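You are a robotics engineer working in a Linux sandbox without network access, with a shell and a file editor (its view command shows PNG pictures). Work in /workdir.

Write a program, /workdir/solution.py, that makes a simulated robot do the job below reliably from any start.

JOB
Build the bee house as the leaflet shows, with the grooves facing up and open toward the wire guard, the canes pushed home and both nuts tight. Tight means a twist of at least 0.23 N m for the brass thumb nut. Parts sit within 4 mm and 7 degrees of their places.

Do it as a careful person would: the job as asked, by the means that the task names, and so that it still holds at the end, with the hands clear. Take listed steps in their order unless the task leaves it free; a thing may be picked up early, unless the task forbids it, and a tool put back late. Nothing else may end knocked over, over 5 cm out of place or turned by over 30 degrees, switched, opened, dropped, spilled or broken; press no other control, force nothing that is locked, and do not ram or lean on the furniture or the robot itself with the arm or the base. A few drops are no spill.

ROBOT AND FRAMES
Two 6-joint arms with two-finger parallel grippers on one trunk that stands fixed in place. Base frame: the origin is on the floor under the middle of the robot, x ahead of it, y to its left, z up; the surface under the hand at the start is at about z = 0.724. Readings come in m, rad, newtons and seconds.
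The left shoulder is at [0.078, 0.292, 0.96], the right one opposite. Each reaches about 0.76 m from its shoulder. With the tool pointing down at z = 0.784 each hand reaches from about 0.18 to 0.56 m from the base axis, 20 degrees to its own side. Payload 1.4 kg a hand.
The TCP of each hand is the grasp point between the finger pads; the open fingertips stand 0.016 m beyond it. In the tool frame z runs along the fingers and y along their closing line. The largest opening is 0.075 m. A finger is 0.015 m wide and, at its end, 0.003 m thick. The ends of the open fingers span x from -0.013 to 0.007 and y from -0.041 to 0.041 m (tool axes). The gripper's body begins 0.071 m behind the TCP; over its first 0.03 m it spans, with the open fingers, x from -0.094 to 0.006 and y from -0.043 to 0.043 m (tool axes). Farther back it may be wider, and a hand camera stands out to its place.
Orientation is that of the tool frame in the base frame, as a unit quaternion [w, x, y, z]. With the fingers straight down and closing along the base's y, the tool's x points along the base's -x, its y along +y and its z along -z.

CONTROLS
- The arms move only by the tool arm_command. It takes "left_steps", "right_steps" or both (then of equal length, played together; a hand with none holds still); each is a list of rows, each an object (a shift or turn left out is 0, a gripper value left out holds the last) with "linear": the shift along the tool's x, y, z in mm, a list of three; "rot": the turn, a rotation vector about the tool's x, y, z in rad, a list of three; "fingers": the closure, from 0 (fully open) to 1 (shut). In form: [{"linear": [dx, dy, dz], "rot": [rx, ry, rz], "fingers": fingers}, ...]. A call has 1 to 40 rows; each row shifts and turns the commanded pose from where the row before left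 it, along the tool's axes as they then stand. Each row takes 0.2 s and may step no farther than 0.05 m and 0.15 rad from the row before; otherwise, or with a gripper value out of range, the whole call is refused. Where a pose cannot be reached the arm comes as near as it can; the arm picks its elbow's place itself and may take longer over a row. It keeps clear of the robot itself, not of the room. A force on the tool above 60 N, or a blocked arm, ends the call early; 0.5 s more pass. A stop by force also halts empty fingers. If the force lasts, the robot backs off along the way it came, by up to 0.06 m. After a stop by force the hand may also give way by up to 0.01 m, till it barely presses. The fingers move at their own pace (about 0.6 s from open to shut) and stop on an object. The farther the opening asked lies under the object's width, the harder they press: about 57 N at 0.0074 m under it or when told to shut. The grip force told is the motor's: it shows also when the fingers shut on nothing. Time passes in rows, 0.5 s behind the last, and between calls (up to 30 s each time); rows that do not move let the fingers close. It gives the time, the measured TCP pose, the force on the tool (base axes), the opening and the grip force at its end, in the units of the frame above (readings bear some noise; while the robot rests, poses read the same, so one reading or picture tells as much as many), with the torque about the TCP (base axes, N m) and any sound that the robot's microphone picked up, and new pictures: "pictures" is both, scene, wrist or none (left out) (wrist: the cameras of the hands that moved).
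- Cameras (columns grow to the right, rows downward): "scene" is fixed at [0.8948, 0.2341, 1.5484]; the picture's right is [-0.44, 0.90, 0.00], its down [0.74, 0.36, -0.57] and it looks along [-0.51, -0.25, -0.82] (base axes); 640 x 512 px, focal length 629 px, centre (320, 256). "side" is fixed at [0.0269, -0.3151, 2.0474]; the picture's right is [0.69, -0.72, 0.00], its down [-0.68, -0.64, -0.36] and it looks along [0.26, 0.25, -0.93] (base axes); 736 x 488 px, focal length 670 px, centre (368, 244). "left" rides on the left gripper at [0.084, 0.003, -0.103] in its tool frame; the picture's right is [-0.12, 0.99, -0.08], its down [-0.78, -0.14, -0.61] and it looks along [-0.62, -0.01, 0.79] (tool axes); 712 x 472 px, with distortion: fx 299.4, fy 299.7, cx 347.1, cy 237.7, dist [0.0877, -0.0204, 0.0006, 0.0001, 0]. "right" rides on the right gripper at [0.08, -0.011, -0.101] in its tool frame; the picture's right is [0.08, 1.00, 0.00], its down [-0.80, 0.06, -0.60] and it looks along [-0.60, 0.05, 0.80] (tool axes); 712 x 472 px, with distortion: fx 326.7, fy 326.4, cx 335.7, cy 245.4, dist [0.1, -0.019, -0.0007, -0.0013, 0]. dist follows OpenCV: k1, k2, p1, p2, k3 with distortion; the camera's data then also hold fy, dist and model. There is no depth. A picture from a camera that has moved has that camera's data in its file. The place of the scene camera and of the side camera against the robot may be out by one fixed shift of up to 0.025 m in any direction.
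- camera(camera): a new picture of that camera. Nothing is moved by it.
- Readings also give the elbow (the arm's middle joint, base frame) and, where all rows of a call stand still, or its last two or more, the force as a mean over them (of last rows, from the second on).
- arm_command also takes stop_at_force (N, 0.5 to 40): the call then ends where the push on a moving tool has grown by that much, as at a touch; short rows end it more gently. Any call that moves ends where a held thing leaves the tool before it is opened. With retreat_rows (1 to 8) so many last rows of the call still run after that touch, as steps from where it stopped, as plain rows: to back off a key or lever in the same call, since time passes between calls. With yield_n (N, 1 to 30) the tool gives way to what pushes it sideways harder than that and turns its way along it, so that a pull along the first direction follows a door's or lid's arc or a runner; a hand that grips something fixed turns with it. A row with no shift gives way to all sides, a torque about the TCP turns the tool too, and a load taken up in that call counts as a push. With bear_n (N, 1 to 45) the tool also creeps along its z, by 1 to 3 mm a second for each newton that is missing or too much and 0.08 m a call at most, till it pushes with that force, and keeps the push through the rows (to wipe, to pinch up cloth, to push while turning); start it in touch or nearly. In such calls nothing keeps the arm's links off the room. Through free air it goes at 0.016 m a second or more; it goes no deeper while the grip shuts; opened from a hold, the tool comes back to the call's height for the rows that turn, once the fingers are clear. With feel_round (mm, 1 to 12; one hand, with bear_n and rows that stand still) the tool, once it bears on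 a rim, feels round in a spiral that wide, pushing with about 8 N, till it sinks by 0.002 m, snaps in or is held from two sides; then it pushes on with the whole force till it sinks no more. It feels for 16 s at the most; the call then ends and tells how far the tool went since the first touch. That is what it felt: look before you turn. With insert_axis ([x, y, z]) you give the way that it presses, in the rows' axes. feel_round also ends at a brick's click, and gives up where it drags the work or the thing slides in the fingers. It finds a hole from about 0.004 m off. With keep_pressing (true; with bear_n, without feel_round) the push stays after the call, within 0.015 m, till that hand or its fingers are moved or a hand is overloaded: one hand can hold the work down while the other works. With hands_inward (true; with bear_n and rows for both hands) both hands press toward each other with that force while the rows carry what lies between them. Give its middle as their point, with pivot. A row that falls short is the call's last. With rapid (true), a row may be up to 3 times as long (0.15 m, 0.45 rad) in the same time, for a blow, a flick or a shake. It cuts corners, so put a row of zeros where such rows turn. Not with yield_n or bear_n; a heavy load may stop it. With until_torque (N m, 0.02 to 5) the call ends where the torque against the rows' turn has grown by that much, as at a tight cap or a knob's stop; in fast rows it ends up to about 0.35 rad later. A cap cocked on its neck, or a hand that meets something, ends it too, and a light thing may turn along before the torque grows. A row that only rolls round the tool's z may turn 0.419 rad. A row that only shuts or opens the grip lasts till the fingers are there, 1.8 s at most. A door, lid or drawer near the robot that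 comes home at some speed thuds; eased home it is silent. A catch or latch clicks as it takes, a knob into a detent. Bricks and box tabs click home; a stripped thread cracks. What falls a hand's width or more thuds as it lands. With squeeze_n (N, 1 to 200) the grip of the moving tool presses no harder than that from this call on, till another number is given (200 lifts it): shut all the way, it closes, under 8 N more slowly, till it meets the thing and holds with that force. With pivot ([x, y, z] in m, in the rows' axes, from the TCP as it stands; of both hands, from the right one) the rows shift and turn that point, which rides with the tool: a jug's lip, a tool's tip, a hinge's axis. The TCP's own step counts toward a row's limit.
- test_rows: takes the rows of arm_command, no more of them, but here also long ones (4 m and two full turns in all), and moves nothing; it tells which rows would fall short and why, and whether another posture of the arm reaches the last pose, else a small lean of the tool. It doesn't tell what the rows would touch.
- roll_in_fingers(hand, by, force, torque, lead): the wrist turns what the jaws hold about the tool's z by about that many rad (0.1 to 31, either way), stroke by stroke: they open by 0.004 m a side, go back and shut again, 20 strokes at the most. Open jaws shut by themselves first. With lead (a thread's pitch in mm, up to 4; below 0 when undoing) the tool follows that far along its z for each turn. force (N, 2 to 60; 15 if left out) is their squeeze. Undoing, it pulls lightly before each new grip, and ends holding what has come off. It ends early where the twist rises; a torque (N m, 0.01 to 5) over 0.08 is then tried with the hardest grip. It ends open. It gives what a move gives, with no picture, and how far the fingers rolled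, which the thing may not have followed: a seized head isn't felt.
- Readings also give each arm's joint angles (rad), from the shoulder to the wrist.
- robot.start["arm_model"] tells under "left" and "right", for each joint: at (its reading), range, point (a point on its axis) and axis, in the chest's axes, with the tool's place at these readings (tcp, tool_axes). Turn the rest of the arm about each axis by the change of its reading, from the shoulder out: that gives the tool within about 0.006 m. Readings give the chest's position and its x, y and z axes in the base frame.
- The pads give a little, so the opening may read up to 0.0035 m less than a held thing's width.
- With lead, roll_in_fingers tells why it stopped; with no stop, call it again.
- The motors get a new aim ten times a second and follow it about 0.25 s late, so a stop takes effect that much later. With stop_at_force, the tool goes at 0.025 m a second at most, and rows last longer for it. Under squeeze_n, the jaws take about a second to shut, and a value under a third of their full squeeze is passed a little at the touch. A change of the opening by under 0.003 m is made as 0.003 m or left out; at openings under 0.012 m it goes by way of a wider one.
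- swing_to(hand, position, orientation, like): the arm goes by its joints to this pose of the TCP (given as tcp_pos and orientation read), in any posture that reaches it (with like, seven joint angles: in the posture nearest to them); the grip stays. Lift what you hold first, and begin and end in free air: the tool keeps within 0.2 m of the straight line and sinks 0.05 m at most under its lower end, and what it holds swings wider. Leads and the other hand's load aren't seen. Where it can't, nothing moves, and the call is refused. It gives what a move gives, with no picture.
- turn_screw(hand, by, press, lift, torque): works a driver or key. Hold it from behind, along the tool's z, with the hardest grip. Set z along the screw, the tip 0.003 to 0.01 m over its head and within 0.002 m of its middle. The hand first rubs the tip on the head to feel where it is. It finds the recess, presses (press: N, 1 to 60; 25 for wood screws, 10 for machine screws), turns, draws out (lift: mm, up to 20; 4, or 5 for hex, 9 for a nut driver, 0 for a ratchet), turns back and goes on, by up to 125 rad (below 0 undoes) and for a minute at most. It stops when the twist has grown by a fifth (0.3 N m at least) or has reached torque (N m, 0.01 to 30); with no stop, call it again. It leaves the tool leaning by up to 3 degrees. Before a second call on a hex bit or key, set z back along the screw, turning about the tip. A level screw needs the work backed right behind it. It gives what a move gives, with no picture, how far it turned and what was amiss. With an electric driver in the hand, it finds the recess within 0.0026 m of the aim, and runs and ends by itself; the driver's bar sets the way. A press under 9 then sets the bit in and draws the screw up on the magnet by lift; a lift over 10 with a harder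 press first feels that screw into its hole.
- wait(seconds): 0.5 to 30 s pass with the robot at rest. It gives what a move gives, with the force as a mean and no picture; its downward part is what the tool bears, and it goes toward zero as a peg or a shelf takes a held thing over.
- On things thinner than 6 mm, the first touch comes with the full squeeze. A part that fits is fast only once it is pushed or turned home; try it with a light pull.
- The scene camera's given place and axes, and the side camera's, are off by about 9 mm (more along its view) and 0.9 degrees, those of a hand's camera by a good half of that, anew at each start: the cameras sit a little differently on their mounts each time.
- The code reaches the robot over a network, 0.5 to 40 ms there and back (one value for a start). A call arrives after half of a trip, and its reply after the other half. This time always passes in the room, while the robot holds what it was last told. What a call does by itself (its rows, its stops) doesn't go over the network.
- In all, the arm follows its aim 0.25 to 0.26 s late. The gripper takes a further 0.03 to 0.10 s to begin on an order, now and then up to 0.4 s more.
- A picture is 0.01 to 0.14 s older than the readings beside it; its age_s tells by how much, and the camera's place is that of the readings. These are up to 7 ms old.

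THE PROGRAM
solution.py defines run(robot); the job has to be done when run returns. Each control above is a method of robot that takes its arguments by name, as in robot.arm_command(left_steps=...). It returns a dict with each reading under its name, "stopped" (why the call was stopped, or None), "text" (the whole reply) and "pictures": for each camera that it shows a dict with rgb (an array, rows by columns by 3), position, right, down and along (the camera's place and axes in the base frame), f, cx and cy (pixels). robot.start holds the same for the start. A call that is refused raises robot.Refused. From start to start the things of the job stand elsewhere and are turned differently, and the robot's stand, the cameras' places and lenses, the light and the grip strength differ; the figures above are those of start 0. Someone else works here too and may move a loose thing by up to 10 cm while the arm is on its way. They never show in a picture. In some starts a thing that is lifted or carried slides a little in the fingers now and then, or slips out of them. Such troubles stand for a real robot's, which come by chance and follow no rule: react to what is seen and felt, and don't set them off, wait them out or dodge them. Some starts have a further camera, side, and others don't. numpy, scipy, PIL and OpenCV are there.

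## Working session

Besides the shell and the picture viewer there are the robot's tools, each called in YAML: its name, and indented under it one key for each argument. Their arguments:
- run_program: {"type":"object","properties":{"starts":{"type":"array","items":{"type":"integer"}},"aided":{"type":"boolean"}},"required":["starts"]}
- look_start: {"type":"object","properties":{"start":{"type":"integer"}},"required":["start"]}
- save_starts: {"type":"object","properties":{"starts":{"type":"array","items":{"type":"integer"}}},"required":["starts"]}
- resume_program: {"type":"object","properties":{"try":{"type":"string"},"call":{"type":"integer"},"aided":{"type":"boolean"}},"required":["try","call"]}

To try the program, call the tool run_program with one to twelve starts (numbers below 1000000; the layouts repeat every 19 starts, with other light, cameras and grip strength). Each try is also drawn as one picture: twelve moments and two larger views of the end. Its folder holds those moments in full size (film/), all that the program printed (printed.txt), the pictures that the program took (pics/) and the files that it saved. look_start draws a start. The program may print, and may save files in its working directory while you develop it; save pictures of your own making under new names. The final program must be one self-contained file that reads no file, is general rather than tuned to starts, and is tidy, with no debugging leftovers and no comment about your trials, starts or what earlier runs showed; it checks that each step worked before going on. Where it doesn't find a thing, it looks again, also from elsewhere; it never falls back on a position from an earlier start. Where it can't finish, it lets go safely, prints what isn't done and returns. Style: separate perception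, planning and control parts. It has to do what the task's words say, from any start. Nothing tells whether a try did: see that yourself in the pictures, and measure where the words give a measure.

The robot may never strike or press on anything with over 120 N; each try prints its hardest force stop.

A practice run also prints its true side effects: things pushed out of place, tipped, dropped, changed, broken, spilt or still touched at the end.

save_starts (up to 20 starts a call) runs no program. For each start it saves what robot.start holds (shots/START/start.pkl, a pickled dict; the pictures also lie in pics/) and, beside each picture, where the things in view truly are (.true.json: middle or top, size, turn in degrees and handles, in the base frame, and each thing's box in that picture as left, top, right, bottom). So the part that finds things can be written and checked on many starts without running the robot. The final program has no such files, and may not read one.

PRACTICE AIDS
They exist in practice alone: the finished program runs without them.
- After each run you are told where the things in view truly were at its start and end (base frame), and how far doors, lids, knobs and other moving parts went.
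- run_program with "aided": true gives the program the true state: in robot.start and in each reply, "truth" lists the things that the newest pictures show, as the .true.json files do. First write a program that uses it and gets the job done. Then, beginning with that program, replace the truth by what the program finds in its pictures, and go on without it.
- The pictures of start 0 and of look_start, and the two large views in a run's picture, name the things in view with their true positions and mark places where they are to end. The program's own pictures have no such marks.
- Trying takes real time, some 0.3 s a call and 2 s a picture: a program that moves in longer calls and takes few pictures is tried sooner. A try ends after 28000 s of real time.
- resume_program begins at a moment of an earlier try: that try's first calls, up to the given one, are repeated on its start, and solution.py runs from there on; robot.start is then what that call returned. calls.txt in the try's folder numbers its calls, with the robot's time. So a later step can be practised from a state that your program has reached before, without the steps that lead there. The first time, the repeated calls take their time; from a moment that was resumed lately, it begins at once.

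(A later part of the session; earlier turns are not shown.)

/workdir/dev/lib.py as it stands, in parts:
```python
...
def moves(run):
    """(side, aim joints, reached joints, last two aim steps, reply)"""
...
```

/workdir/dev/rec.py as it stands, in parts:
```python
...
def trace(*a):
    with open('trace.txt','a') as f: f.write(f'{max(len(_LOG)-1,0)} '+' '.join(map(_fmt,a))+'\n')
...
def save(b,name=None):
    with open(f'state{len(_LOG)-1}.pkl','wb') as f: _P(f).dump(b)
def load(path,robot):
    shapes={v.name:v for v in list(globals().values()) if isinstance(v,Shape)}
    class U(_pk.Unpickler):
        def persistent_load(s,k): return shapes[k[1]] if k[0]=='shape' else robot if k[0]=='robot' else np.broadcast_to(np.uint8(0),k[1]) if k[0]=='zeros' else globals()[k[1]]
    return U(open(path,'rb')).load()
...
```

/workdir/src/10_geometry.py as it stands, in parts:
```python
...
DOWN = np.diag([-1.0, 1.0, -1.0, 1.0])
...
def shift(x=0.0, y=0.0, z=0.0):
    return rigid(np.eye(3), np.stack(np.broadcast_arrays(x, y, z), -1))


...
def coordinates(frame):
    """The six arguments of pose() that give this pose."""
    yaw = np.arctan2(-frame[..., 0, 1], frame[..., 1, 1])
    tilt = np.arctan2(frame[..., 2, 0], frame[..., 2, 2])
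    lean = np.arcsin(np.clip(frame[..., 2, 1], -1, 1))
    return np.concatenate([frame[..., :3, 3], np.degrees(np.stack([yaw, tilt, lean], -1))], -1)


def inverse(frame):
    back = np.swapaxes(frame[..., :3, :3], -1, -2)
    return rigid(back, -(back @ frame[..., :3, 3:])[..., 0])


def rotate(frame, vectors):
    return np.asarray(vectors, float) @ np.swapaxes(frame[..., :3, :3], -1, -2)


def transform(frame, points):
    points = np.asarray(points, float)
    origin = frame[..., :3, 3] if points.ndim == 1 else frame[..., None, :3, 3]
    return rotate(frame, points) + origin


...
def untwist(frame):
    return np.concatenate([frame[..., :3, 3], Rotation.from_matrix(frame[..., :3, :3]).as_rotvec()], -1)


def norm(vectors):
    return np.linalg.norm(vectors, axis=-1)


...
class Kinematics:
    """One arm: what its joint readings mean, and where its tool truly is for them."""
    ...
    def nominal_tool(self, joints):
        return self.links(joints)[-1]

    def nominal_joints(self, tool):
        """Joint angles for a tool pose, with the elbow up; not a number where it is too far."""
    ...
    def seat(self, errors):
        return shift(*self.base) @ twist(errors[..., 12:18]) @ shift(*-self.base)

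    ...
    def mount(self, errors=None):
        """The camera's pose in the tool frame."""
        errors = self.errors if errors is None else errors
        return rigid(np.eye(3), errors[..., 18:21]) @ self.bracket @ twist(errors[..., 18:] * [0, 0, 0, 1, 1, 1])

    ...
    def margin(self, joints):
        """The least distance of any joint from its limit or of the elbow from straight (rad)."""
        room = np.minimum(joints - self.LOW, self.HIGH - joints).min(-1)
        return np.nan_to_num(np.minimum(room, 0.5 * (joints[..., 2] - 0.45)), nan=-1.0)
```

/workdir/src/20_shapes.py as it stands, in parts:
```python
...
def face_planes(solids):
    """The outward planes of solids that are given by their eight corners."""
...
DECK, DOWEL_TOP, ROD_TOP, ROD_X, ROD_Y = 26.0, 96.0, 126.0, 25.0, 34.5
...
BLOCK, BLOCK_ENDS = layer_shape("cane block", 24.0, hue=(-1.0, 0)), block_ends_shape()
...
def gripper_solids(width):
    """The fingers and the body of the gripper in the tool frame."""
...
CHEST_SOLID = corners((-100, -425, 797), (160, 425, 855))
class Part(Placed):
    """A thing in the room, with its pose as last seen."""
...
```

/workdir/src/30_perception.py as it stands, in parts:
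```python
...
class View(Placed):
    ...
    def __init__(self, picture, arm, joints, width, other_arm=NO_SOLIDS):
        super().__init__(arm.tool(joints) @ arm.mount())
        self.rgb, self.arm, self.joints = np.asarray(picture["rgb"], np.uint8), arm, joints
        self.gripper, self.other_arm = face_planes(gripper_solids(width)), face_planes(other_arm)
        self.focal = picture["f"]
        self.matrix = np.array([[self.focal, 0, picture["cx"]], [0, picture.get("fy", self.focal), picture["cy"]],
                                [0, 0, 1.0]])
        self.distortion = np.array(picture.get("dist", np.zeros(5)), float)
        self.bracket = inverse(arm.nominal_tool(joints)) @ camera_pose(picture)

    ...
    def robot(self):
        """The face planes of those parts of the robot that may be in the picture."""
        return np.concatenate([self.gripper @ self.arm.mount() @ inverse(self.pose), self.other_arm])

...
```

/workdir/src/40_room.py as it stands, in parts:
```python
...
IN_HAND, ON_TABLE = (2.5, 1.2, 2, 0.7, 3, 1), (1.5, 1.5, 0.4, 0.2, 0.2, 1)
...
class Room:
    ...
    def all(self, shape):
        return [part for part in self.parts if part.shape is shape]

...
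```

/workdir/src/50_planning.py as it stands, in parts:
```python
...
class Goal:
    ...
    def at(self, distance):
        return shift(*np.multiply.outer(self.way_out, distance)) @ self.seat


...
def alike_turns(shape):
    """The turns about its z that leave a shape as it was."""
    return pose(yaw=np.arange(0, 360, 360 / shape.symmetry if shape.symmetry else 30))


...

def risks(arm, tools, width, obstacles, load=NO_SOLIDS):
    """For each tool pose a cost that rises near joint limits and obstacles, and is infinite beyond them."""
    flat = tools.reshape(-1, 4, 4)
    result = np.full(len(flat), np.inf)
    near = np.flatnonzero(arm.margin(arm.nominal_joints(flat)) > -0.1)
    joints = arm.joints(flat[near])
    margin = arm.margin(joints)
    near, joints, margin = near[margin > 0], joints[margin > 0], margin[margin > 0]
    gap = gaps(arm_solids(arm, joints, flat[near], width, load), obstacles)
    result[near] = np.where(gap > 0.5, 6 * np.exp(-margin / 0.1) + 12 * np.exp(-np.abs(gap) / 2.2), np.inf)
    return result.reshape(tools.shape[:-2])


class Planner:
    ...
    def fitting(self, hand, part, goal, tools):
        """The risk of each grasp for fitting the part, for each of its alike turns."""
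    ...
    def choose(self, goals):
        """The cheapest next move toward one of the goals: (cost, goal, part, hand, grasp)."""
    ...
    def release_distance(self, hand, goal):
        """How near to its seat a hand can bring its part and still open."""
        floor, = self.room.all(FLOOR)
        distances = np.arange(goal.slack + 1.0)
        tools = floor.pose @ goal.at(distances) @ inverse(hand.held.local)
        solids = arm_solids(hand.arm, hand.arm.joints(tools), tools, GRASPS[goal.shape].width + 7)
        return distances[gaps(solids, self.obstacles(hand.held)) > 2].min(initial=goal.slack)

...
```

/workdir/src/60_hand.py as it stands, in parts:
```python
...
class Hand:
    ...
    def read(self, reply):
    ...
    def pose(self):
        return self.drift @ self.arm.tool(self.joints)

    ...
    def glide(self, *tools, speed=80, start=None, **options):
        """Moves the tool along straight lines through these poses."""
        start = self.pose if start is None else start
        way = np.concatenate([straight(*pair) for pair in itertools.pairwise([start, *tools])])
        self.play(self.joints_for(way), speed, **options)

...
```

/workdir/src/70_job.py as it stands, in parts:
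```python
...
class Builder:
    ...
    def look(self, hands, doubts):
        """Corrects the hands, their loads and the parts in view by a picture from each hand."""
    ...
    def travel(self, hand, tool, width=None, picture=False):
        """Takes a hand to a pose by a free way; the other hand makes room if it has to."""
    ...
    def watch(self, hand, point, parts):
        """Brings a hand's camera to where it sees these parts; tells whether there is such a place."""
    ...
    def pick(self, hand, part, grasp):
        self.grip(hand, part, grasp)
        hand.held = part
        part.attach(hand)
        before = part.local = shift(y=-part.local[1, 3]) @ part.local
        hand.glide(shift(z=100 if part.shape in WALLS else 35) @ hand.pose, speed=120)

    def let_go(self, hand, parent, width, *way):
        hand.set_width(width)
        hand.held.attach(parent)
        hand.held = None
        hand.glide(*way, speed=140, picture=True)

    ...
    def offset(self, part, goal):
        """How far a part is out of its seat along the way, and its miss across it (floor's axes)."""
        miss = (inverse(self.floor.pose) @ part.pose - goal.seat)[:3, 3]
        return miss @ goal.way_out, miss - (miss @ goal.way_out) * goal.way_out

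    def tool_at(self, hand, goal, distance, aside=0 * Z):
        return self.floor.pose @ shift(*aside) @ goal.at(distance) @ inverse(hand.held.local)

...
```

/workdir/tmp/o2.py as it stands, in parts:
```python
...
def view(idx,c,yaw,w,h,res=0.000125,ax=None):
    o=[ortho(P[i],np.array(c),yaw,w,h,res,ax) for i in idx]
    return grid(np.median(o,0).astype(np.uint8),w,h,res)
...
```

```bash
cd /workdir; cat dev/lib.py; cat tmp/p2.py; cat tmp/p1.py; ls runs | tail -8; ls start0/pics; cat start0/pics/000_scene.true.json 2>/dev/null | head -c 1500
```

```text
import glob,os,sys,pickle,json,time
for _f in sorted(glob.glob('/workdir/src/*.py')): exec(compile(open(_f).read(),_f,'exec'))
import tools
VERBOSE=False
def trace(*a):
    if VERBOSE: print(*a)
np.set_printoptions(precision=2,suppress=True,linewidth=200)
def overlay(view,parts,others=None,scale=2,crop=True,match=False):
    im=cv2.resize(view.rgb[...,::-1],None,fx=scale,fy=scale,interpolation=cv2.INTER_CUBIC);allp=[]
    for p in parts:
        so=np.concatenate([np.zeros((0,8,3))]+[o.solids for o in (others if others is not None else parts) if o is not p])
        e=visible_edges(p,view,so)
        if not len(e): continue
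        uv=(view.project(e['point'])+.5)*scale-.5;allp.append(uv)
        px,off,tr,sh=match_edges(e,view,1.5)
        for u,o,t in zip(uv,off,tr): cv2.circle(im,tuple(int(round(a*8)) for a in u),9,(255,0,0) if abs(o)<1 and t>.4 else (0,0,255),-1,cv2.LINE_AA,3)
    if crop and allp:
        a=np.concatenate(allp);lo=np.maximum(a.min(0)-40,0).astype(int);hi=(a.max(0)+40).astype(int);im=im[lo[1]:hi[1],lo[0]:hi[0]]
    return im[::-1,::-1].copy()
def pack(ims,width=1900,out='tmp/a.png'):
    rows=[[]];w=0
    for i in ims:
        if w+i.shape[1]>width and rows[-1]: rows.append([]);w=0
        rows[-1].append(i);w+=i.shape[1]+4
    M=np.zeros((sum(max(i.shape[0] for i in r)+4 for r in rows),max(sum(i.shape[1]+4 for i in r) for r in rows),3),np.uint8);y=0
    for r in rows:
        x=0
        for i in r: M[y:y+i.shape[0],x:x+i.shape[1]]=i;x+=i.shape[1]+4
        y+=max(i.shape[0] for i in r)+4
    cv2.imwrite(out,M)
def truth(s):
    things={}
    for f in glob.glob(f'/workdir/shots/{s}/pics/*.true.json'):
        for t in json.load(open(f))['things']: things[(t['name'],tuple(t['centre']))]=t
    return list(things.values())
class FakeRobot:
    def __init__(s,start): s.start=start
def load_views(run,n=99):
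    L=tools.rec(run);R=FakeRobot(L[0][2]);H={s:Hand(R,s) for s in ('left','right')};V=[]
    for name,kw,r in L[:n+1]:
        for s,h in H.items():
            if s+'_tcp_pos' in r: h.read(r)
            if s in (r.get('pictures') or {}): V.append(View(r['pictures'][s],h.arm,h.joints,h.width))
    return H,V
def srun(s): return ('013' if s<10 else '014')+f'_start{s}'
def survey_data(s,redo=False):
    H,V=load_views(srun(s));f=f'/workdir/tmp/cal{s}.pkl'
    if redo or not os.path.exists(f):
        C=Calibration(V);good=np.bincount(C.point_of,C.misfit<1)>=3
        pickle.dump(([(h.arm.errors,h.arm.bracket) for h in H.values()],[v.pose for v in V],C.table,C.points[good],np.bincount(C.view_of,C.misfit<1).astype(int),C.state),open(f,'wb'))
    E,P,table,pts,cnt,state=pickle.load(open(f,'rb'))
    for h,e in zip(H.values(),E): h.arm.errors,h.arm.bracket=e
    for v,p in zip(V,P): v.pose=p
    return H,V,table,pts,cnt,state
def ortho(V,height,low=(100,-620),high=(800,560),cell=1.5):
    g=np.mgrid[high[0]:low[0]:-cell,high[1]:low[1]:-cell];P=np.dstack([*g,np.full(g.shape[1:],height)])
    tot=np.zeros(P.shape);W=np.zeros(P.shape[:2])
    for v in V:
        px=v.project(P);si=v.eye-P;w=(si[...,2]/dot(si,si)*300)**8*v.inside(px)*(sample(v.clear,px)>0)
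        tot+=w[...,None]*sample(v.rgb,px);W+=w
    im=(tot/(W[...,None]+1e-12)).astype(np.uint8)[...,::-1].copy()
    return im,(lambda p:np.stack([(high[1]-np.asarray(p)[...,1])/cell,(high[0]-np.asarray(p)[...,0])/cell],-1))
def drawpart(im,to,p,txt='',col=(255,0,0)):
    b=p.shape.bounds;c=transform(p.pose,[[b[0,0],b[0,1],0],[b[1,0],b[0,1],0],[b[1,0]+10,0,0],[b[1,0],b[1,1],0],[b[0,0],b[1,1],0]])
    cv2.polylines(im,[(to(c)*8).astype(np.int32)],True,col,1,cv2.LINE_AA,3)
    if txt: cv2.putText(im,txt,tuple((to(p.pose[:3,3])-[16,0]).astype(int)),0,0.45,(0,0,0),3);cv2.putText(im,txt,tuple((to(p.pose[:3,3])-[16,0]).astype(int)),0,0.45,(255,255,255),1)
SHAPES={v.name:v for v in list(globals().values()) if isinstance(v,Shape)}
def load_room(s):
    H,V=load_views(srun(s));E,P,table,parts,clutter=pickle.load(open(f'/workdir/tmp/room{s}.pkl','rb'))
    for h,e in zip(H.values(),E): h.arm.errors,h.arm.bracket=e
    for v,p in zip(V,P): v.pose=p
    R=Room.__new__(Room);R.table=table;R.parts=[Part(SHAPES[n],p) for n,p in parts];R.clutter=clutter;R.sightings={}
    return H,V,R
def drawroom(V,R,cell=2.0,txt=''):
    im,to=ortho(V,R.table+12,(120,-680),(860,580),cell)
    for p in R.parts: drawpart(im,to,p)
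    for c in R.clutter: cv2.rectangle(im,tuple(to(c[0]).astype(int)),tuple(to(c[7]).astype(int)),(0,0,255),1)
    cv2.putText(im,str(txt),(5,25),0,0.9,(0,255,255),2)
    return im
def load_state(run,n=None):
    d=sorted(glob.glob(f'/workdir/runs/{run}*'))[-1]
    f=f'{d}/state{n}.pkl' if n is not None else max(glob.glob(d+'/state*.pkl'),key=lambda p:int(p.split('state')[1][:-4]))
    class U(pickle.Unpickler):
        def persistent_load(s,k): return SHAPES[k[1]] if k[0]=='shape' else None if k[0]=='robot' else np.broadcast_to(np.uint8(0),k[1]) if k[0]=='zeros' else globals()[k[1]]
    return U(open(f,'rb')).load()
def moves(run):
    """(side, aim joints, reached joints, last two aim steps, reply)"""
    L=tools.rec(run,False);out=[]
    def T(r,s): return rigid(Rotation.from_quat(r[s+'_orientation'],scalar_first=True).as_matrix(),1000*np.array(r[s+'_tcp_pos']))
    for s in ('left','right'):
        K=Kinematics(s);aim=T(L[0][2],s);st=np.zeros(6)
        for i,(n,kw,r) in enumerate(L):
            if s+'_steps' not in kw: continue
            for row in kw[s+'_steps']:
                q0=K.nominal_joints(aim);aim=aim@twist(np.r_[row.get('linear',[0,0,0]),row.get('rot',[0,0,0])].astype(float));st=np.clip(st+(K.nominal_joints(aim)-q0)/.006,-1,1)
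            if r['stopped']: aim=T(r,s);continue
            out.append((s,i,K.nominal_joints(aim),K.nominal_joints(T(r,s)),st,(T(r,s)-aim)[:3,3],r))
    return out
exec(open('dev/lib.py').read())
G=list(itertools.product((340,370,400,430),(-60,-20,20,60),(-40,-20,0,20)));res={}
for s in map(int,sys.argv[2:]):
    H,V,R=load_room(s);P=Planner(R,list(H.values()));floor=R.all(FLOOR)[0];S=leaflet_steps()
    for goals in S:
        for goal in goals:
            L=R.loose(goal.shape)
            if not L: continue
            part=max(L,key=lambda p:p.pose[0,3]-.5*abs(p.pose[1,3]))
            if goal.shape not in (PALE_TRAY,DARK_TRAY,BLOCK):
                g=GRASPS[goal.shape];floor.pose=pose(300,0,R.table);first=[P.taking(h,part,part.pose,g.tools)+g.costs for h in P.hands];o=[]
                if goal.shape is NUT: first=[np.where(g.tilts==0,0,np.inf)]*2
                for x,y,yaw in G:
                    floor.pose=pose(x,y,R.table,yaw);keep=R.parts;R.parts=[p for p in keep if floor in(p,p.parent)]
                    o.append(min((f[f<99]+P.fitting(h,part,goal,g.tools[f<99]).min(0)).min() if (f<99).any() else 99 for h,f in zip(P.hands,first)));R.parts=keep
                res.setdefault(goal.shape.name,[]).append((s,np.minimum(o,30)))
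            part.pose=floor.pose@goal.seat;part.attach(floor)
pickle.dump((G,res),open(sys.argv[1],'wb'))
exec(open('dev/lib.py').read())
rng=np.random.default_rng(int(sys.argv[1]))
for s in map(int,sys.argv[2:]):
    H,V,R=load_room(s);P=Planner(R,list(H.values()));floor=R.all(FLOOR)[0];t=time.time();log=[]
    for p in R.parts:
        if p.shape in(PALE_TRAY,DARK_TRAY,BLOCK) and int(sys.argv[1]) and rng.random()<.5: p.pose=p.pose@p.shape.half_turn
    if s==11: R.parts.append(Part(DARK_TRAY,pose(483,-415,R.table,0)))
    for goals in leaflet_steps()[:4]:
        for k in range(8):
            if not goals: break
            c,goal,part,hand,g=P.choose(goals)
            if not np.isfinite(c): log.append(f'FAIL{coordinates(part.pose)[[0,1,3]].round()}');part.pose=floor.pose@goal.seat;part.attach(floor);goals=[a for a in goals if a is not goal];continue
            f=P.fitting(hand,part,goal,g[None]).min();co=coordinates(g@DOWN)
            log.append(f"{hand.side[0]}{'b' if abs(co[3])>90 else ''}{co[4]:.0f}:{c:.0f}")
            if f<8: part.pose=floor.pose@goal.seat;part.attach(floor);goals=[a for a in goals if a is not goal]
            else:
                sp,th,on=P.stopovers(part,goal);cc=P.taking(hand,part,sp,g[None])[:,0]+on;part.pose=sp[cc.argmin()];log[-1]+='>'
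    print(s,round(time.time()-t),*log)
014_start18
015_start11
016_start0
017_start0
018_start0
019_start1
020_start1
021_start1
000_left.json
000_left.png
000_right.json
000_right.png
000_scene.json
000_scene.png
000_side.json
000_side.png
```

View /workdir/start0/pics/000_scene.png

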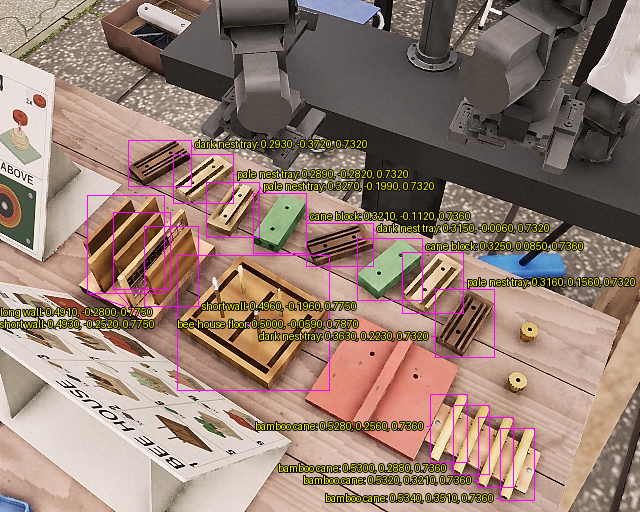

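```bash
cd /workdir; ./tr 021; ls runs/021_start1 runs/021_start1/film; ls tmp | head -80
```

```text
0 floor path 2.32 [516.0 -51.6 -12.0 422.8 -34.3 -11.4 422.8 -34.3 -11.4 364.9 8.5 0.49] 9.07
0 stroke right [-39.1 -34.5 76.9 -0.00 20.0 0.00] 36
1     look r [0.21 1.9 -0.07] *flor:0.92/272 cack:0.85/130 shll:0.71/109 cack:0.75/94 roof:0.73/210
2    at grip [0.65 0.55 -1.5]
3    width 44.30
4    dragged [2.9 -0.30 -0.50] [373.0 3.1 718.2 -0.58 0.81 -0.18]
6     look r [-4.4 2.4 0.77] *flor:0.88/278 cack:0.82/133 cack:0.83/111 loll:0.58/115 roof:0.17/184
6    floor [368.2 3.3 717.0 -1.6 -0.04 -0.03]
6 PLAN cane left 3.22 [625.3 368.4 166.6] [40.1 180.0 20.0]
7     look l [1.7 0.89 -0.30] *cane:0.82/85 roof:0.82/171 cane:0.74/86 cane:0.71/86 cane:0.74/57
8    at grip [0.94 -0.38 -0.30]
9    width 10.30
13     look l [2.0 2.4 -0.87] r [-0.57 2.6 5.5] *cane:0.29/92 *flor:0.52/522 wird:0.61/119 loll:0.68/128 wack:0.04/94
13    hover [1.2 4.3 -1.3 1.6 -1.0 0.55] grasp [-43.8 1.3 8.1 -1.3 20.4 0.00]
14    stab 0 -5.04 [0.00 1.5 -0.61] [0.10 0.70 0.10]
15    release 22.00 29.57 [0.00 5.2 -5.2] [-2.0 2.2 0.80]
18     look l [1.1 2.9 0.09] r [0.11 2.4 5.4] *cane:0.11/64 flor:0.06/651 cack:0.13/229 cack:0.20/193 roof:0.63/321
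18    placed 0.11 [-22.7 2.1 -3.2 -0.08 -1.2 -0.67]
runs/021_start1:
calls.txt
film
film.png
k0000_right.jpg
k0001_right.jpg
k0006_right.jpg
k0007_left.jpg
k0012_left.jpg
k0013_right.jpg
k0017_left.jpg
k0018_right.jpg
o0001_r.jpg
o0006_r.jpg
o0007_l.jpg
o0013_l.jpg
o0013_r.jpg
o0018_l.jpg
o0018_r.jpg
pics
printed.txt
rec.pkl
solution.py
state18.pkl
state6.pkl
trace.txt

runs/021_start1/film:
00_0s.png
01_20s.png
02_61s.png
03_86s.png
04_115s.png
05_143s.png
06_170s.png
07_209s.png
08_249s.png
09_313s.png
10_372s.png
11_432s.png
a.png
b1.py
c1.py
c2.py
c3.py
cal0.pkl
cal1.pkl
cal10.pkl
cal11.pkl
cal12.pkl
cal13.pkl
cal14.pkl
cal15.pkl
cal16.pkl
cal17.pkl
cal18.pkl
cal2.pkl
cal3.pkl
cal4.pkl
cal5.pkl
cal6.pkl
cal7.pkl
cal8.pkl
cal9.pkl
d0.py
d1.py
d2.py
d3.py
dims.pkl
f.py
f2.py
kin0.py
kin_005_start0.pkl
l0
l1
m.py
m6.py
o.py
o0.npy
o0.pkl
o1.npy
o1.pkl
o2.py
o3.py
p1.py
p2.py
r1.py
room0.pkl
room1.pkl
room10.pkl
room11.pkl
room12.pkl
room13.pkl
room14.pkl
room15.pkl
room16.pkl
room17.pkl
room18.pkl
room2.pkl
room3.pkl
room4.pkl
room5.pkl
room6.pkl
room7.pkl
room8.pkl
room9.pkl
s1.py
s2.py
s3.py
s4.py
s5.py
sfm_005_start0.pkl
shapes_param.py
st.py
t.py
t2.py
tab.py
```

```bash
cd /workdir; ls pics | head -40; ls runs; cat tools.py
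```

```text
002_start1
003_start0
004_start0
005_start0
006_start0
008_start0
013_start0
013_start1
013_start2
013_start3
013_start4
013_start5
013_start6
013_start7
013_start8
013_start9
014_start10
014_start11
014_start12
014_start13
014_start14
014_start15
014_start16
014_start17
014_start18
015_start11
016_start0
017_start0
018_start0
019_start1
020_start1
021_start1
import cv2, numpy as np, glob, json, pickle
def montage(files, cols, out, scale=1.0):
    ims=[cv2.imread(f) if isinstance(f,str) else f for f in files]
    ims=[cv2.resize(i,None,fx=scale,fy=scale,interpolation=cv2.INTER_AREA if scale<1 else cv2.INTER_CUBIC) for i in ims]
    h=max(i.shape[0] for i in ims); w=max(i.shape[1] for i in ims)
    rows=(len(ims)+cols-1)//cols
    M=np.zeros((rows*h,cols*w,3),np.uint8)
    for k,i in enumerate(ims):
        M[k//cols*h:k//cols*h+i.shape[0],k%cols*w:k%cols*w+i.shape[1]]=i
    cv2.imwrite(out,M)
def loadpic(f):
    d=json.load(open(f.replace('.png','.json')))
    for k in ('position','right','down','along','dist'):
        if k in d: d[k]=np.array(d[k],float)
    d['rgb']=cv2.imread(f)[...,::-1].copy()
    return d
def Kof(d): return np.array([[d['f'],0,d['cx']],[0,d.get('fy',d['f']),d['cy']],[0,0,1]])
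def rays(d,uv):
    uv=np.array(uv,float).reshape(-1,1,2)
    n=cv2.undistortPointsIter(uv,Kof(d),d.get('dist',np.zeros(5)),None,None,(3,30,1e-9)).reshape(-1,2)
    v=n[:,:1]*d['right']+n[:,1:]*d['down']+d['along']
    return v/np.linalg.norm(v,axis=1)[:,None]
def proj(d,P):
    P=np.array(P,float).reshape(-1,3)-d['position']
    C=np.stack([P@d['right'],P@d['down'],P@d['along']],1)
    return cv2.projectPoints(C,np.zeros(3),np.zeros(3),Kof(d),d.get('dist',np.zeros(5)))[0].reshape(-1,2)
def tri(os,vs):
    A=sum(np.eye(3)-np.outer(v,v) for v in vs); b=sum((np.eye(3)-np.outer(v,v))@o for o,v in zip(os,vs))
    return np.linalg.solve(A,b)
def logpics(run):
    L=pickle.load(open(f'runs/{run}/log.pkl','rb'))
    out=[]
    for e in L:
        p=e['r'].get('pictures',{}).get(e['side'])
        if p is not None: out.append((e,p))
    return out
def lab(rgb,t,flip=True):
    im=rgb[::-1,::-1,::-1].copy() if flip else rgb[...,::-1].copy()
    cv2.putText(im,str(t),(5,25),0,0.8,(0,255,255),2); return im
def rec(run,load=True):
    """replies of a recorded run, with rgb filled in"""
    L=pickle.load(open(f'/workdir/runs/{run}/rec.pkl','rb'))
    for n,kw,r in L:
        if isinstance(r,dict):
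            for p in (r.get('pictures') or {}).values():
                p['file']=f'/workdir/runs/{run}/'+p['file']
                if load: p['rgb']=cv2.imread(p['file'])[...,::-1].copy()
    return L
```

View /workdir/runs/021_start1/film.png

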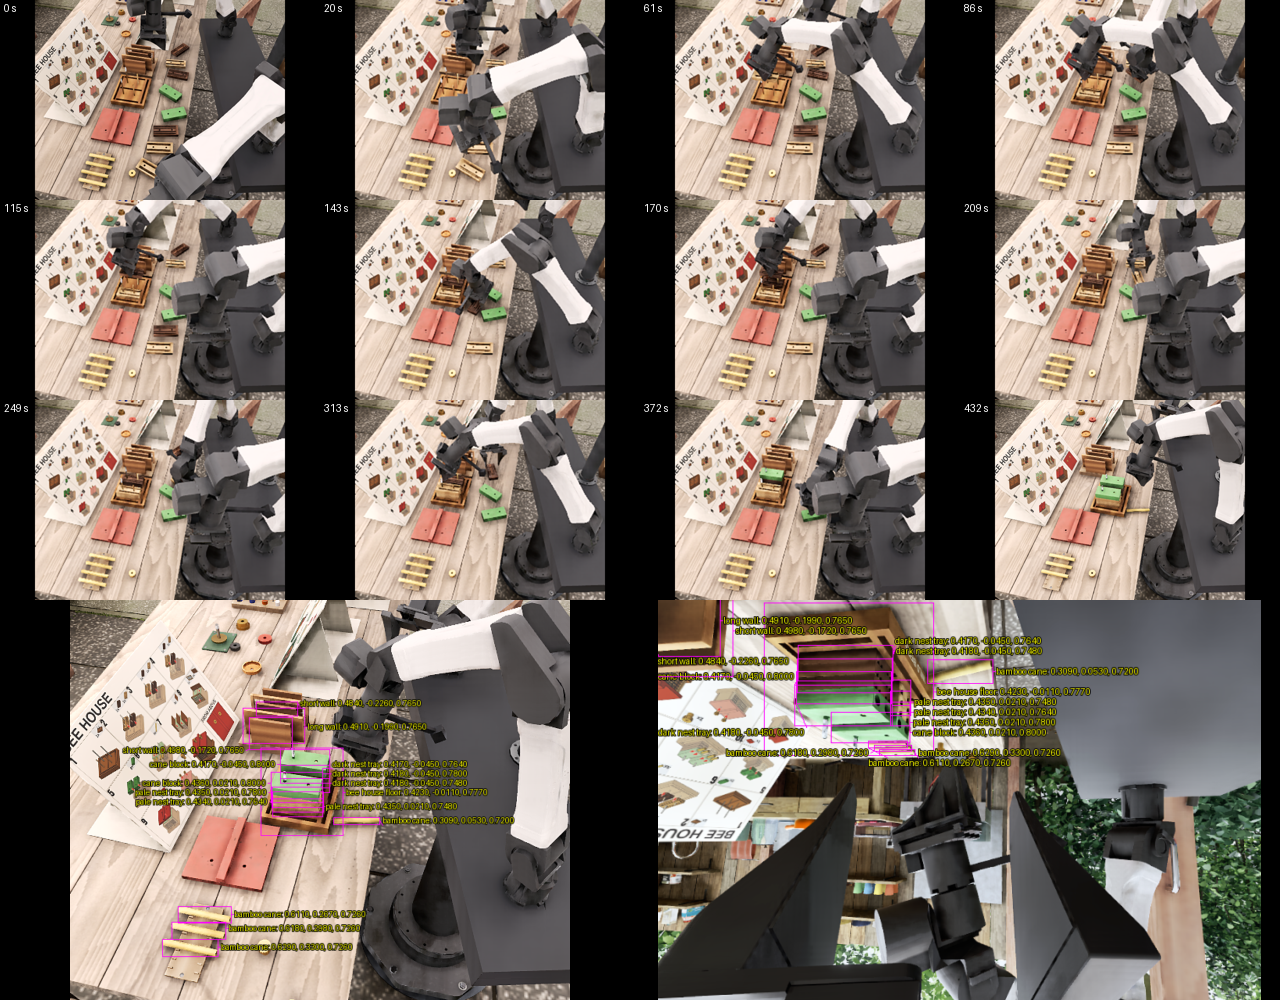

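```bash
cd /workdir; export OMP_NUM_THREADS=1 OPENBLAS_NUM_THREADS=1; cat > tmp/q1.py <<'E'
exec(open('dev/lib.py').read())
for s in range(19):
    E,P,table,parts,clutter=pickle.load(open(f'/workdir/tmp/room{s}.pkl','rb'))
    f=lambda n:' '.join(','.join(f'{v:.0f}' for v in coordinates(p)[[0,1,3] if n!='nut' else [0,1]]) for m,p in parts if m==n)
    print(s,f'z{table:.0f}','F',f('floor'),'| W',f('wall rack'),'| R',f('roof'),'| C',f('cane rack'),'| N',f('nut'))
E
./py tmp/q1.py
```

```text
0 z727 F 488,-66,-9 | W 475,-259,176 | R 490,147,175 | C 521,297,176 | N 419,314 334,308
1 z717 F 514,-53,-12 | W 484,-221,167 | R 569,139,78 | C 620,321,167 | N 442,446 491,343
2 z722 F 510,9,10 | W 532,-172,5 | R 529,237,93 | C 486,383,5 | N 379,394 309,437
3 z729 F 465,-42,-11 | W 452,-216,-0 | R 463,180,86 | C 456,338,-0 | N 360,364 214,254
4 z725 F 526,-154,159 | W 484,-357,167 | R 585,30,71 | C 614,184,167 | N 412,169 759,228
5 z717 F 433,-6,104 | W 458,-165,5 | R 418,187,-145 | C 417,392,6 | N 183,58 193,445
6 z717 F 531,34,20 | W 556,-138,9 | R 497,254,9 | C 475,413,9 | N 219,378 448,492
7 z723 F 450,12,5 | W 476,-157,7 | R 422,229,121 | C 411,397,7 | N 305,404 177,431
8 z731 F 526,-135,-1 | W 493,-312,169 | R 565,65,-112 | C 603,235,169 | N 431,184 370,286
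9 z721 F 420,-128,-6 | W 420,-321,177 | R 430,75,99 | C 456,236,177 | N 278,275 627,143
10 z721 F 402,-38,3 | W 451,-225,7 | R 405,159,97 | C 391,330,7 | N 238,320 172,331
11 z723 F 431,-111,-2 | W 444,-311,178 | R 468,83,84 | C 469,246,178 | N 219,304 362,285
12 z729 F 561,-31,4 | W 546,-198,176 | R 562,204,-94 | C 587,359,176 | N 492,427 337,324
13 z722 F 457,-47,-4 | W 482,-220,2 | R 478,155,-10 | C 472,338,2 | N 347,315 399,411
14 z716 F 435,-11,10 | W 461,-196,1 | R 440,220,90 | C 452,361,1 | N 300,414 230,373
15 z727 F 477,-127,-1 | W 430,-318,173 | R 481,67,92 | C 503,235,173 | N 382,235 387,309
16 z724 F 415,-92,5 | W 414,-289,-0 | R 401,112,93 | C 423,271,-0 | N 309,332 495,363
17 z727 F 477,-55,-16 | W 439,-239,172 | R 482,151,78 | C 519,312,171 | N 595,247 391,381
18 z720 F 533,-30,11 | W 514,-208,3 | R 487,175,95 | C 490,345,3 | N 224,387 417,422
```

```bash
cd /workdir; python3 - <<'E'
import re
def sub(f,a,b,n=1):
    s=open(f).read(); assert s.count(a)>=1,(f,a); open(f,'w').write(s.replace(a,b) if n==0 else s.replace(a,b,n))
sub('src/30_perception.py','''        self.gripper, self.other_arm = face_planes(gripper_solids(width)), face_planes(other_arm)''','''        self.gripper, self.other_arm = face_planes(gripper_solids(width)), face_planes(other_arm)
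        self.chest = face_planes(CHEST_SOLID[None])''')
sub('src/30_perception.py','''inverse(self.pose), self.other_arm])''','''inverse(self.pose), self.other_arm, self.chest])''')
sub('src/50_planning.py','''    near = np.flatnonzero(arm.margin(arm.nominal_joints(flat)) > -0.1)
''','''    brink = transform(inverse(flat), [1, 0, 1] * CHEST_SOLID[7] + flat[:, None, 1, 3:] * Y)[:, 0]
    near = np.flatnonzero((arm.margin(arm.nominal_joints(flat)) > -0.1) & ~blinded(arm, flat))
''')
sub('src/50_planning.py','''    brink = transform(inverse(flat), [1, 0, 1] * CHEST_SOLID[7] + flat[:, None, 1, 3:] * Y)[:, 0]
''','')
sub('src/50_planning.py','''def risks(''','''def blinded(arm, tools):
    """At which tool poses the chest hides the fingers' surroundings from the hand's camera."""
    eye, spot = (transform(tools, point) - CHEST_SOLID[7] for point in (arm.mount()[:3, 3], 30 * X + 16 * Z))
    return (eye[..., 0] < 0) & (np.abs(eye[..., 1] + CHEST_SOLID[7, 1]) < CHEST_SOLID[7, 1]) & (np.cross(eye, spot)[..., 1] < 0)


def risks(''')
E
cat > dev/sub.py <<'E'
def sub(f,a,b,n=1):
    import glob
    f=glob.glob(f'/workdir/src/{f}*')[0] if '/' not in f else f
    s=open(f).read(); assert s.count(a)==1 or (n==0 and a in s),(f,s.count(a),a); open(f,'w').write(s.replace(a,b))
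def cut(f,a,z,b):
    """replace from a up to (not including) z"""
    import glob
    f=glob.glob(f'/workdir/src/{f}*')[0] if '/' not in f else f
    s=open(f).read(); assert s.count(a)==1,(f,s.count(a),a); i=s.index(a); j=s.index(z,i+1) if z else len(s); open(f,'w').write(s[:i]+b+s[j:])
E
cat > dev/e6.py <<'E'
def cane(self,goals):
    cost, goal, part, hand, grasp = self.planner.choose(goals)
    trace("PLAN", part.shape.name, hand.side, cost, coordinates(part.pose)[[0, 1, 3]], coordinates(grasp @ DOWN)[[0, 3, 4]],goal.seat[1,3])
    self.pick(hand,part,grasp)
    other=self.planner.other(hand)
    risk = self.planner.fitting(hand, part, goal, inverse(part.local)[None])
    part.local = part.local @ inverse(alike_turns(part.shape)[risk.argmin()])
    gate=goal.gates[0]
    self.travel(hand, self.tool_at(hand, goal, goal.clear), picture=True)
    eyes=[hand]
    if self.watch(other, transform(part.pose, 45 * X), [part, Part(BLOCK_ENDS,self.floor.pose@shift(0,np.sign(goal.seat[1,3])*ROD_Y,74))]): eyes.append(other)
    def see(t,d=ON_TABLE):
        self.look(eyes,{self.floor:d})
        trace(t,coordinates(inverse(self.floor.pose@goal.at(gate)@shift(50))@part.pose@shift(50)),'floor',coordinates(self.floor.pose)[[0,1,3]],hand.force)
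    see('hover',(3,3,0,0,0,2))
    hand.glide(self.tool_at(hand,goal,gate+10),self.tool_at(hand,goal,gate+3),picture=True);see('near')
    save(self)
    corr=-0.5*self.offset(part,goal)[1]
    for attempt in range(4):
        inside=self.tool_at(hand,goal,gate-4,corr)
        hand.glide(inside,speed=30,picture=True);see('stab')
        if self.offset(part,goal)[0]<gate-1.5: break
        circles=[shift(*rotate(self.floor.pose,min(1+a/4,3.5)*np.r_[0,np.cos(a),np.sin(a)]))@inside for a in np.arange(0,13,0.8)]
        hand.glide(*circles,inside,speed=25,start=inside,picture=True);see('wiggle')
        if self.offset(part,goal)[0]<gate-1.5: break
        corr=corr-0.6*self.offset(part,goal)[1]
        hand.glide(self.tool_at(hand,goal,gate+6,corr))
    else: return
    hand.glide(self.tool_at(hand,goal,gate-16),speed=40,picture=True);see('in16')
    if self.offset(part,goal)[0]>gate-8: return
    d=self.planner.release_distance(hand,goal)
    hand.glide(self.tool_at(hand,goal,d),speed=50,picture=True);see(f'in{d}')
    save(self)
    self.let_go(hand,self.floor,24,shift(z=35)@hand.pose);see('free')
    T=lambda d:self.floor.pose@goal.at(d)@shift(-50-4,0,10)@pose(yaw=-90)@DOWN
    self.travel(hand,T(d+10),0,picture=True);see('ready')
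    for d in (12,4,0,-4,-8):
        hand.glide(T(d),speed=30,picture=True);part.local=goal.at(max(d,0));self.look(eyes,{self.floor:(4,2,0,0,0,2),part:(6,.5,.5,0,0,0)})
        trace('push',d,part.local[:3,3],'floor',coordinates(self.floor.pose)[[0,1,3]],hand.force,(inverse(self.floor.pose)@hand.pose)[:3,3])
    hand.glide(T(20),picture=True);see('done');goals.remove(goal);save(self)
def main(robot):
    b=load('/workdir/runs/020_start1/state138.pkl',robot)
    for h in b.hands: h.view.chest=face_planes(CHEST_SOLID[None])
    cane(b,b.steps[4])
E
./mk e6
```

```text
1873 solution.py
```

resume_program:
  try: "020_start1"
  call: 138

```text
start 1: the program ran to its end; ended at 421 s after 15 calls; force stops 0; side effects: bee cane is still touched; picture: runs/022_start1/film.png
truly, at the start (base frame, m): bee house floor middle [0.513, -0.057, 0.777], turned -103.0 degrees; pale nest tray middle [0.431, 0.32, 0.722], turned -122.0 degrees; pale nest tray middle [0.394, 0.234, 0.722], turned 86.0 degrees; pale nest tray middle [0.297, -0.239, 0.722], turned 82.0 degrees; dark nest tray middle [0.291, -0.161, 0.722], turned 73.0 degrees; dark nest tray middle [0.265, -0.349, 0.722], turned 132.0 degrees; dark nest tray middle [0.367, 0.158, 0.722], turned 89.0 degrees; cane block middle [0.329, 0.079, 0.726], turned -79.0 degrees; cane block middle [0.337, -0.04, 0.726], turned -131.0 degrees; bamboo cane middle [0.634, 0.36, 0.726], turned -104.0 degrees; bamboo cane middle [0.629, 0.33, 0.726], turned -104.0 degrees; bamboo cane middle [0.618, 0.298, 0.726], turned -104.0 degrees; bamboo cane middle [0.611, 0.267, 0.726], turned -104.0 degrees; short wall middle [0.498, -0.172, 0.765], turned -14.0 degrees; long wall middle [0.491, -0.199,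 0.765], turned -14.0 degrees; short wall middle [0.484, -0.226, 0.765], turned -14.0 degrees
truly, at the end (base frame, m): bee house floor middle [0.517, -0.058, 0.777], turned -104.0 degrees; pale nest tray middle [0.529, -0.026, 0.748], turned -104.0 degrees; pale nest tray middle [0.528, -0.026, 0.764], turned -104.0 degrees; pale nest tray middle [0.528, -0.026, 0.78], turned -104.0 degrees; dark nest tray middle [0.511, -0.092, 0.748], turned -105.0 degrees; dark nest tray middle [0.511, -0.092, 0.78], turned -104.0 degrees; dark nest tray middle [0.511, -0.092, 0.764], turned -104.0 degrees; cane block middle [0.529, -0.026, 0.8], turned -106.0 degrees; cane block middle [0.511, -0.092, 0.8], turned -104.0 degrees; bamboo cane middle [0.443, 0.008, 0.8], turned -102.0 degrees; bamboo cane middle [0.629, 0.33, 0.726], turned -104.0 degrees; bamboo cane middle [0.618, 0.298, 0.726], turned -104.0 degrees; bamboo cane middle [0.611, 0.267, 0.726], turned -104.0 degrees; short wall middle [0.498, -0.172, 0.765], turned -14.0 degrees; long wall middle [0.491, -0.199, 0.765], turned -14.0 degrees; short wall middle [0.484, -0.226, 0.765], turned -14.0 degrees
real 58 in calls 54 calls 16
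```

```bash
cd /workdir; ./tr
```

```text
0 PLAN cane left 2.34 [625.3 368.4 166.6] [41.5 180.0 30.0] 46.90
1     look l [1.6 0.68 -0.04] *cane:0.81/84 roof:0.76/147 cane:0.69/86 cane:0.74/68 cane:0.68/86
2    at grip [3.3 -0.84 -0.23]
3    width 10.40
7     look l [3.6 0.70 -0.08] r [3.1 -0.21 0.93] *cane:0.75/90 *flor:0.86/389 roof:0.78/385 wird:0.70/140 loll:0.75/118
7 hover [-13.3 3.9 -0.31 0.31 0.27 0.45] floor [516.0 -51.6 -12.0] [-1.0 1.0 0.40]
9     look l [2.0 -1.1 -0.15] r [2.8 -0.44 1.0] *cane:0.77/92 *flor:0.87/420 roof:0.78/378 loll:0.78/119 shll:0.77/116
9 near [-4.2 -1.4 -1.2 -0.22 -0.01 -1.3] floor [515.9 -51.7 -11.9] [-1.3 0.10 0.60]
11     look l [1.9 -1.2 -0.24] r [2.8 -0.50 1.0] *cane:0.78/84 *flor:0.87/411 roof:0.78/380 loll:0.73/121 shll:0.81/118
11 stab [0.59 1.5 -2.9 -0.24 -0.68 0.31] floor [516.0 -51.8 -11.9] [-2.2 1.2 -0.40]
13     look l [3.2 0.33 -0.18] r [3.0 0.12 0.22] *cane:0.77/83 *flor:0.87/418 roof:0.78/380 loll:0.73/121 shll:0.80/118
13 wiggle [2.6 2.1 -0.63 0.01 -0.09 0.31] floor [516.0 -51.7 -12.0] [-1.2 1.0 0.50]
15     look l [0.60 -0.68 -0.27] r [0.85 0.40 0.65] *cane:0.80/80 *flor:0.89/431 roof:0.80/390 loll:0.68/123 shll:0.82/120
15 in16 [8.0 0.08 1.1 1.9 0.58 0.36] floor [518.0 -52.7 -13.9] [-0.30 0.00 1.2]
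```

```bash
cd /workdir; ls runs/022_start1; ./ov 022 0.66 o0009_l o0009_r k0014_left k0015_right
```

```text
calls.txt
film
film.png
k0000_right.jpg
k0001_left.jpg
k0006_left.jpg
k0007_right.jpg
k0008_left.jpg
k0009_right.jpg
k0010_left.jpg
k0011_right.jpg
k0012_left.jpg
k0013_right.jpg
k0014_left.jpg
k0015_right.jpg
o0001_l.jpg
o0007_l.jpg
o0007_r.jpg
o0009_l.jpg
o0009_r.jpg
o0011_l.jpg
o0011_r.jpg
o0013_l.jpg
o0013_r.jpg
o0015_l.jpg
o0015_r.jpg
pics
printed.txt
rec.pkl
solution.py
state9.pkl
trace.txt
```

View /workdir/tmp/a.png

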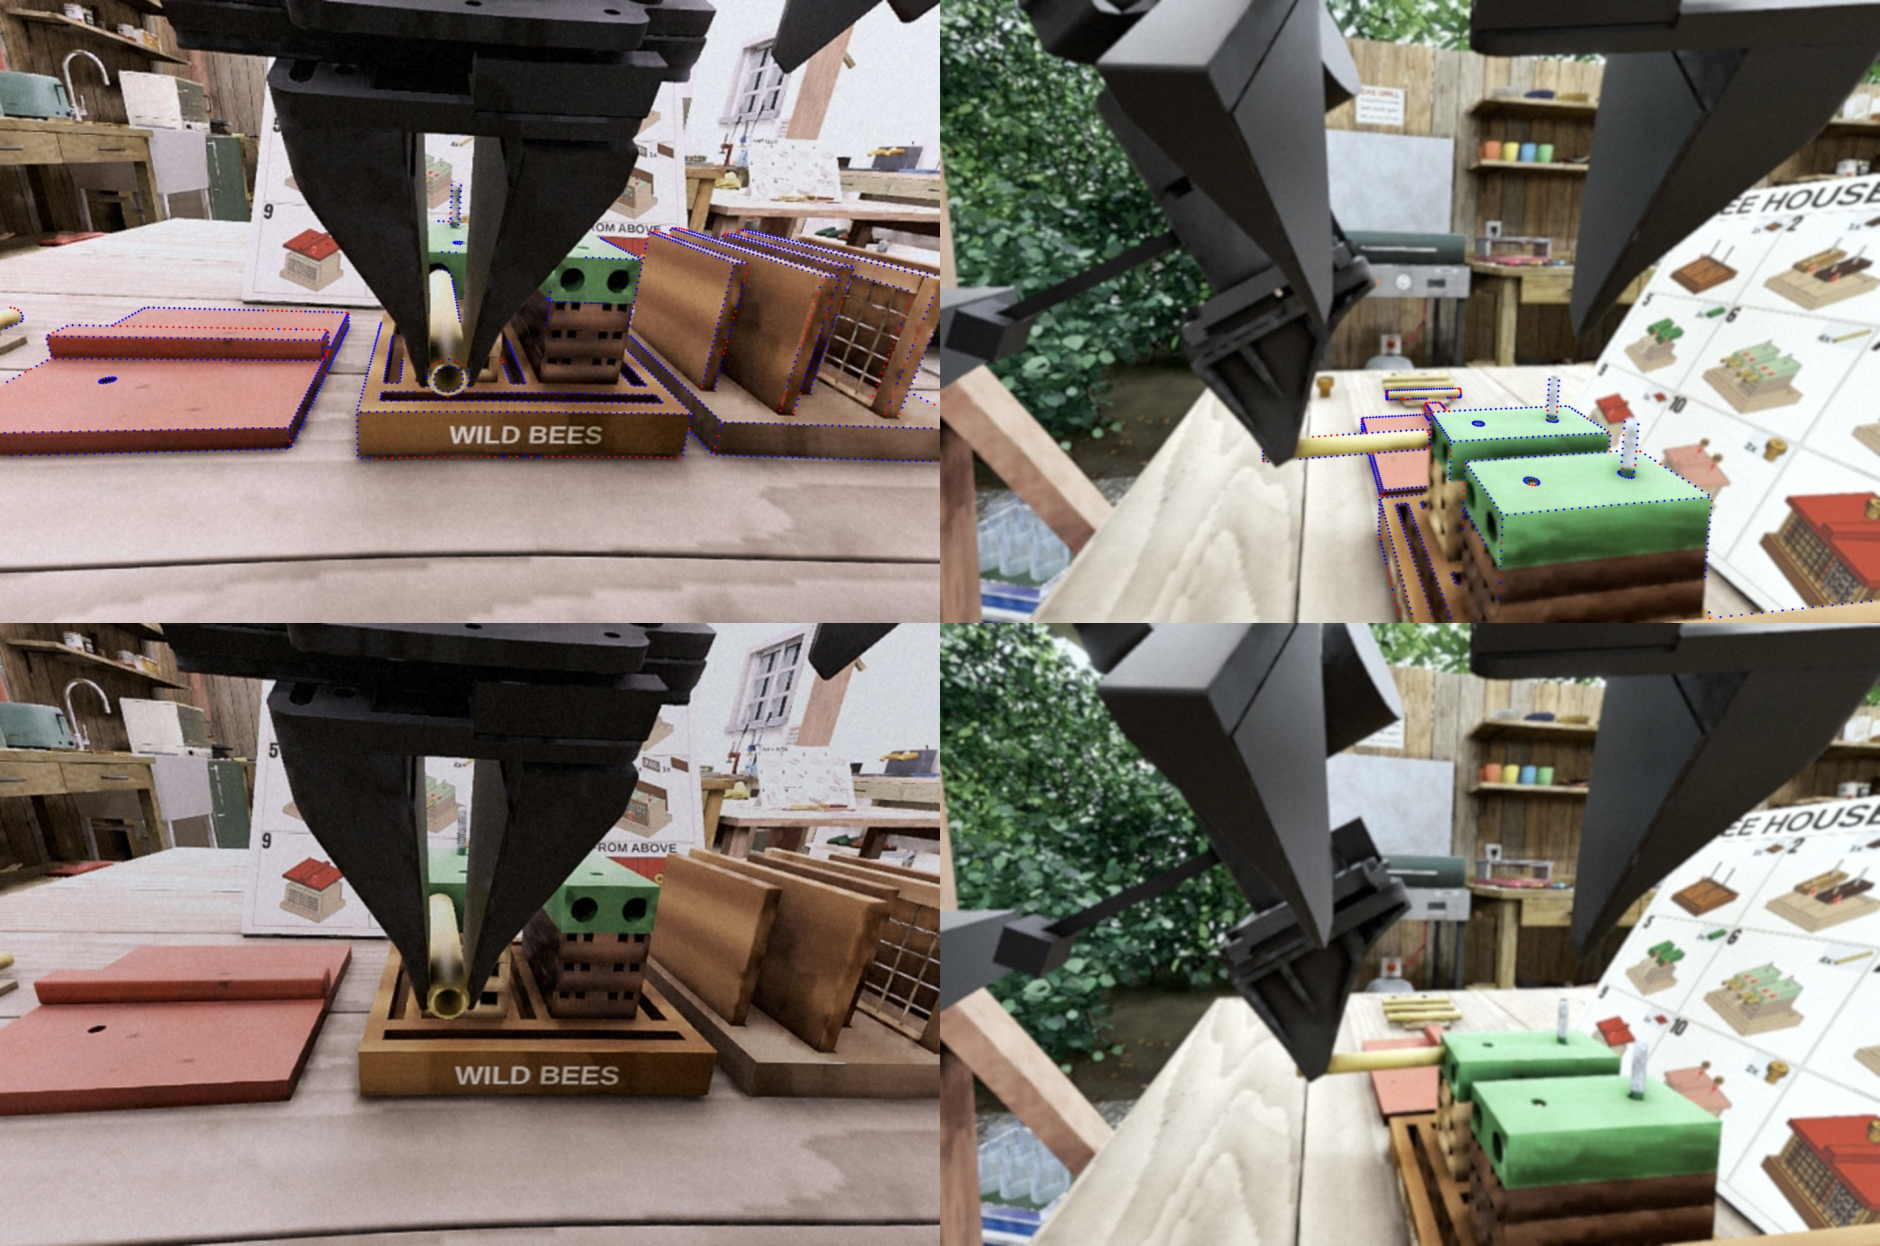

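```bash
cd /workdir; export OMP_NUM_THREADS=1 OPENBLAS_NUM_THREADS=1; cat > tmp/k1.py <<'E'
exec(open('dev/lib.py').read())
def jac(K,q):
    T=K.nominal_tool(q);N=K.nominal_tool(q+1e-5*np.eye(6));u=untwist(inverse(T)@N)/1e-5
    return np.c_[rotate(T,u[:,:3])/1000,rotate(T,u[:,3:])]
D=[]
for run in sys.argv[1:]:
    for s,i,qa,q,st,e,r in moves(run):
        w=np.r_[r[s+'_force'],r[s+'_wrist_torque']];D.append(np.r_[jac(Kinematics(s),q)@w,q-qa,norm(w[:3])])
D=np.array(D);D=D[np.isfinite(D).all(1)];print(len(D),np.sort(D[:,-1])[-8:])
for j in range(6):
    t,d=D[:,j],D[:,6+j];k,c=np.polyfit(d,t,1);print(j,f'k {k:.1f} c {c:.2f} corr {np.corrcoef(t,d)[0,1]:.2f} k2 {1/np.polyfit(t,d,1)[0]:.1f} range {t.min():.2f} {t.max():.2f}')
E
ls runs/*/rec.pkl | tr '\n' ' ' | head -c 300; ./py tmp/k1.py 020_start1 021_start1 022_start1 019_start1
```

```text
runs/013_start0/rec.pkl runs/013_start1/rec.pkl runs/013_start2/rec.pkl runs/013_start3/rec.pkl runs/013_start4/rec.pkl runs/013_start5/rec.pkl runs/013_start6/rec.pkl runs/013_start7/rec.pkl runs/013_start8/rec.pkl runs/013_start9/rec.pkl runs/014_start10/rec.pkl runs/014_start11/rec.pkl runs/014_s222 [3.24 3.58 3.59 3.59 3.61 3.77 3.92 4.01]
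0 k 14.1 c 0.01 corr 0.23 k2 268.8 range -1.01 0.49
1 k 14.0 c -0.05 corr 0.28 k2 184.4 range -1.21 1.31
2 k 9.8 c 0.02 corr 0.19 k2 283.0 range -1.13 1.07
3 k 6.3 c 0.02 corr 0.17 k2 227.8 range -0.97 0.85
4 k 2.7 c -0.00 corr 0.13 k2 150.6 range -0.24 0.32
5 k 1.8 c 0.00 corr 0.18 k2 56.6 range -0.11 0.16
```

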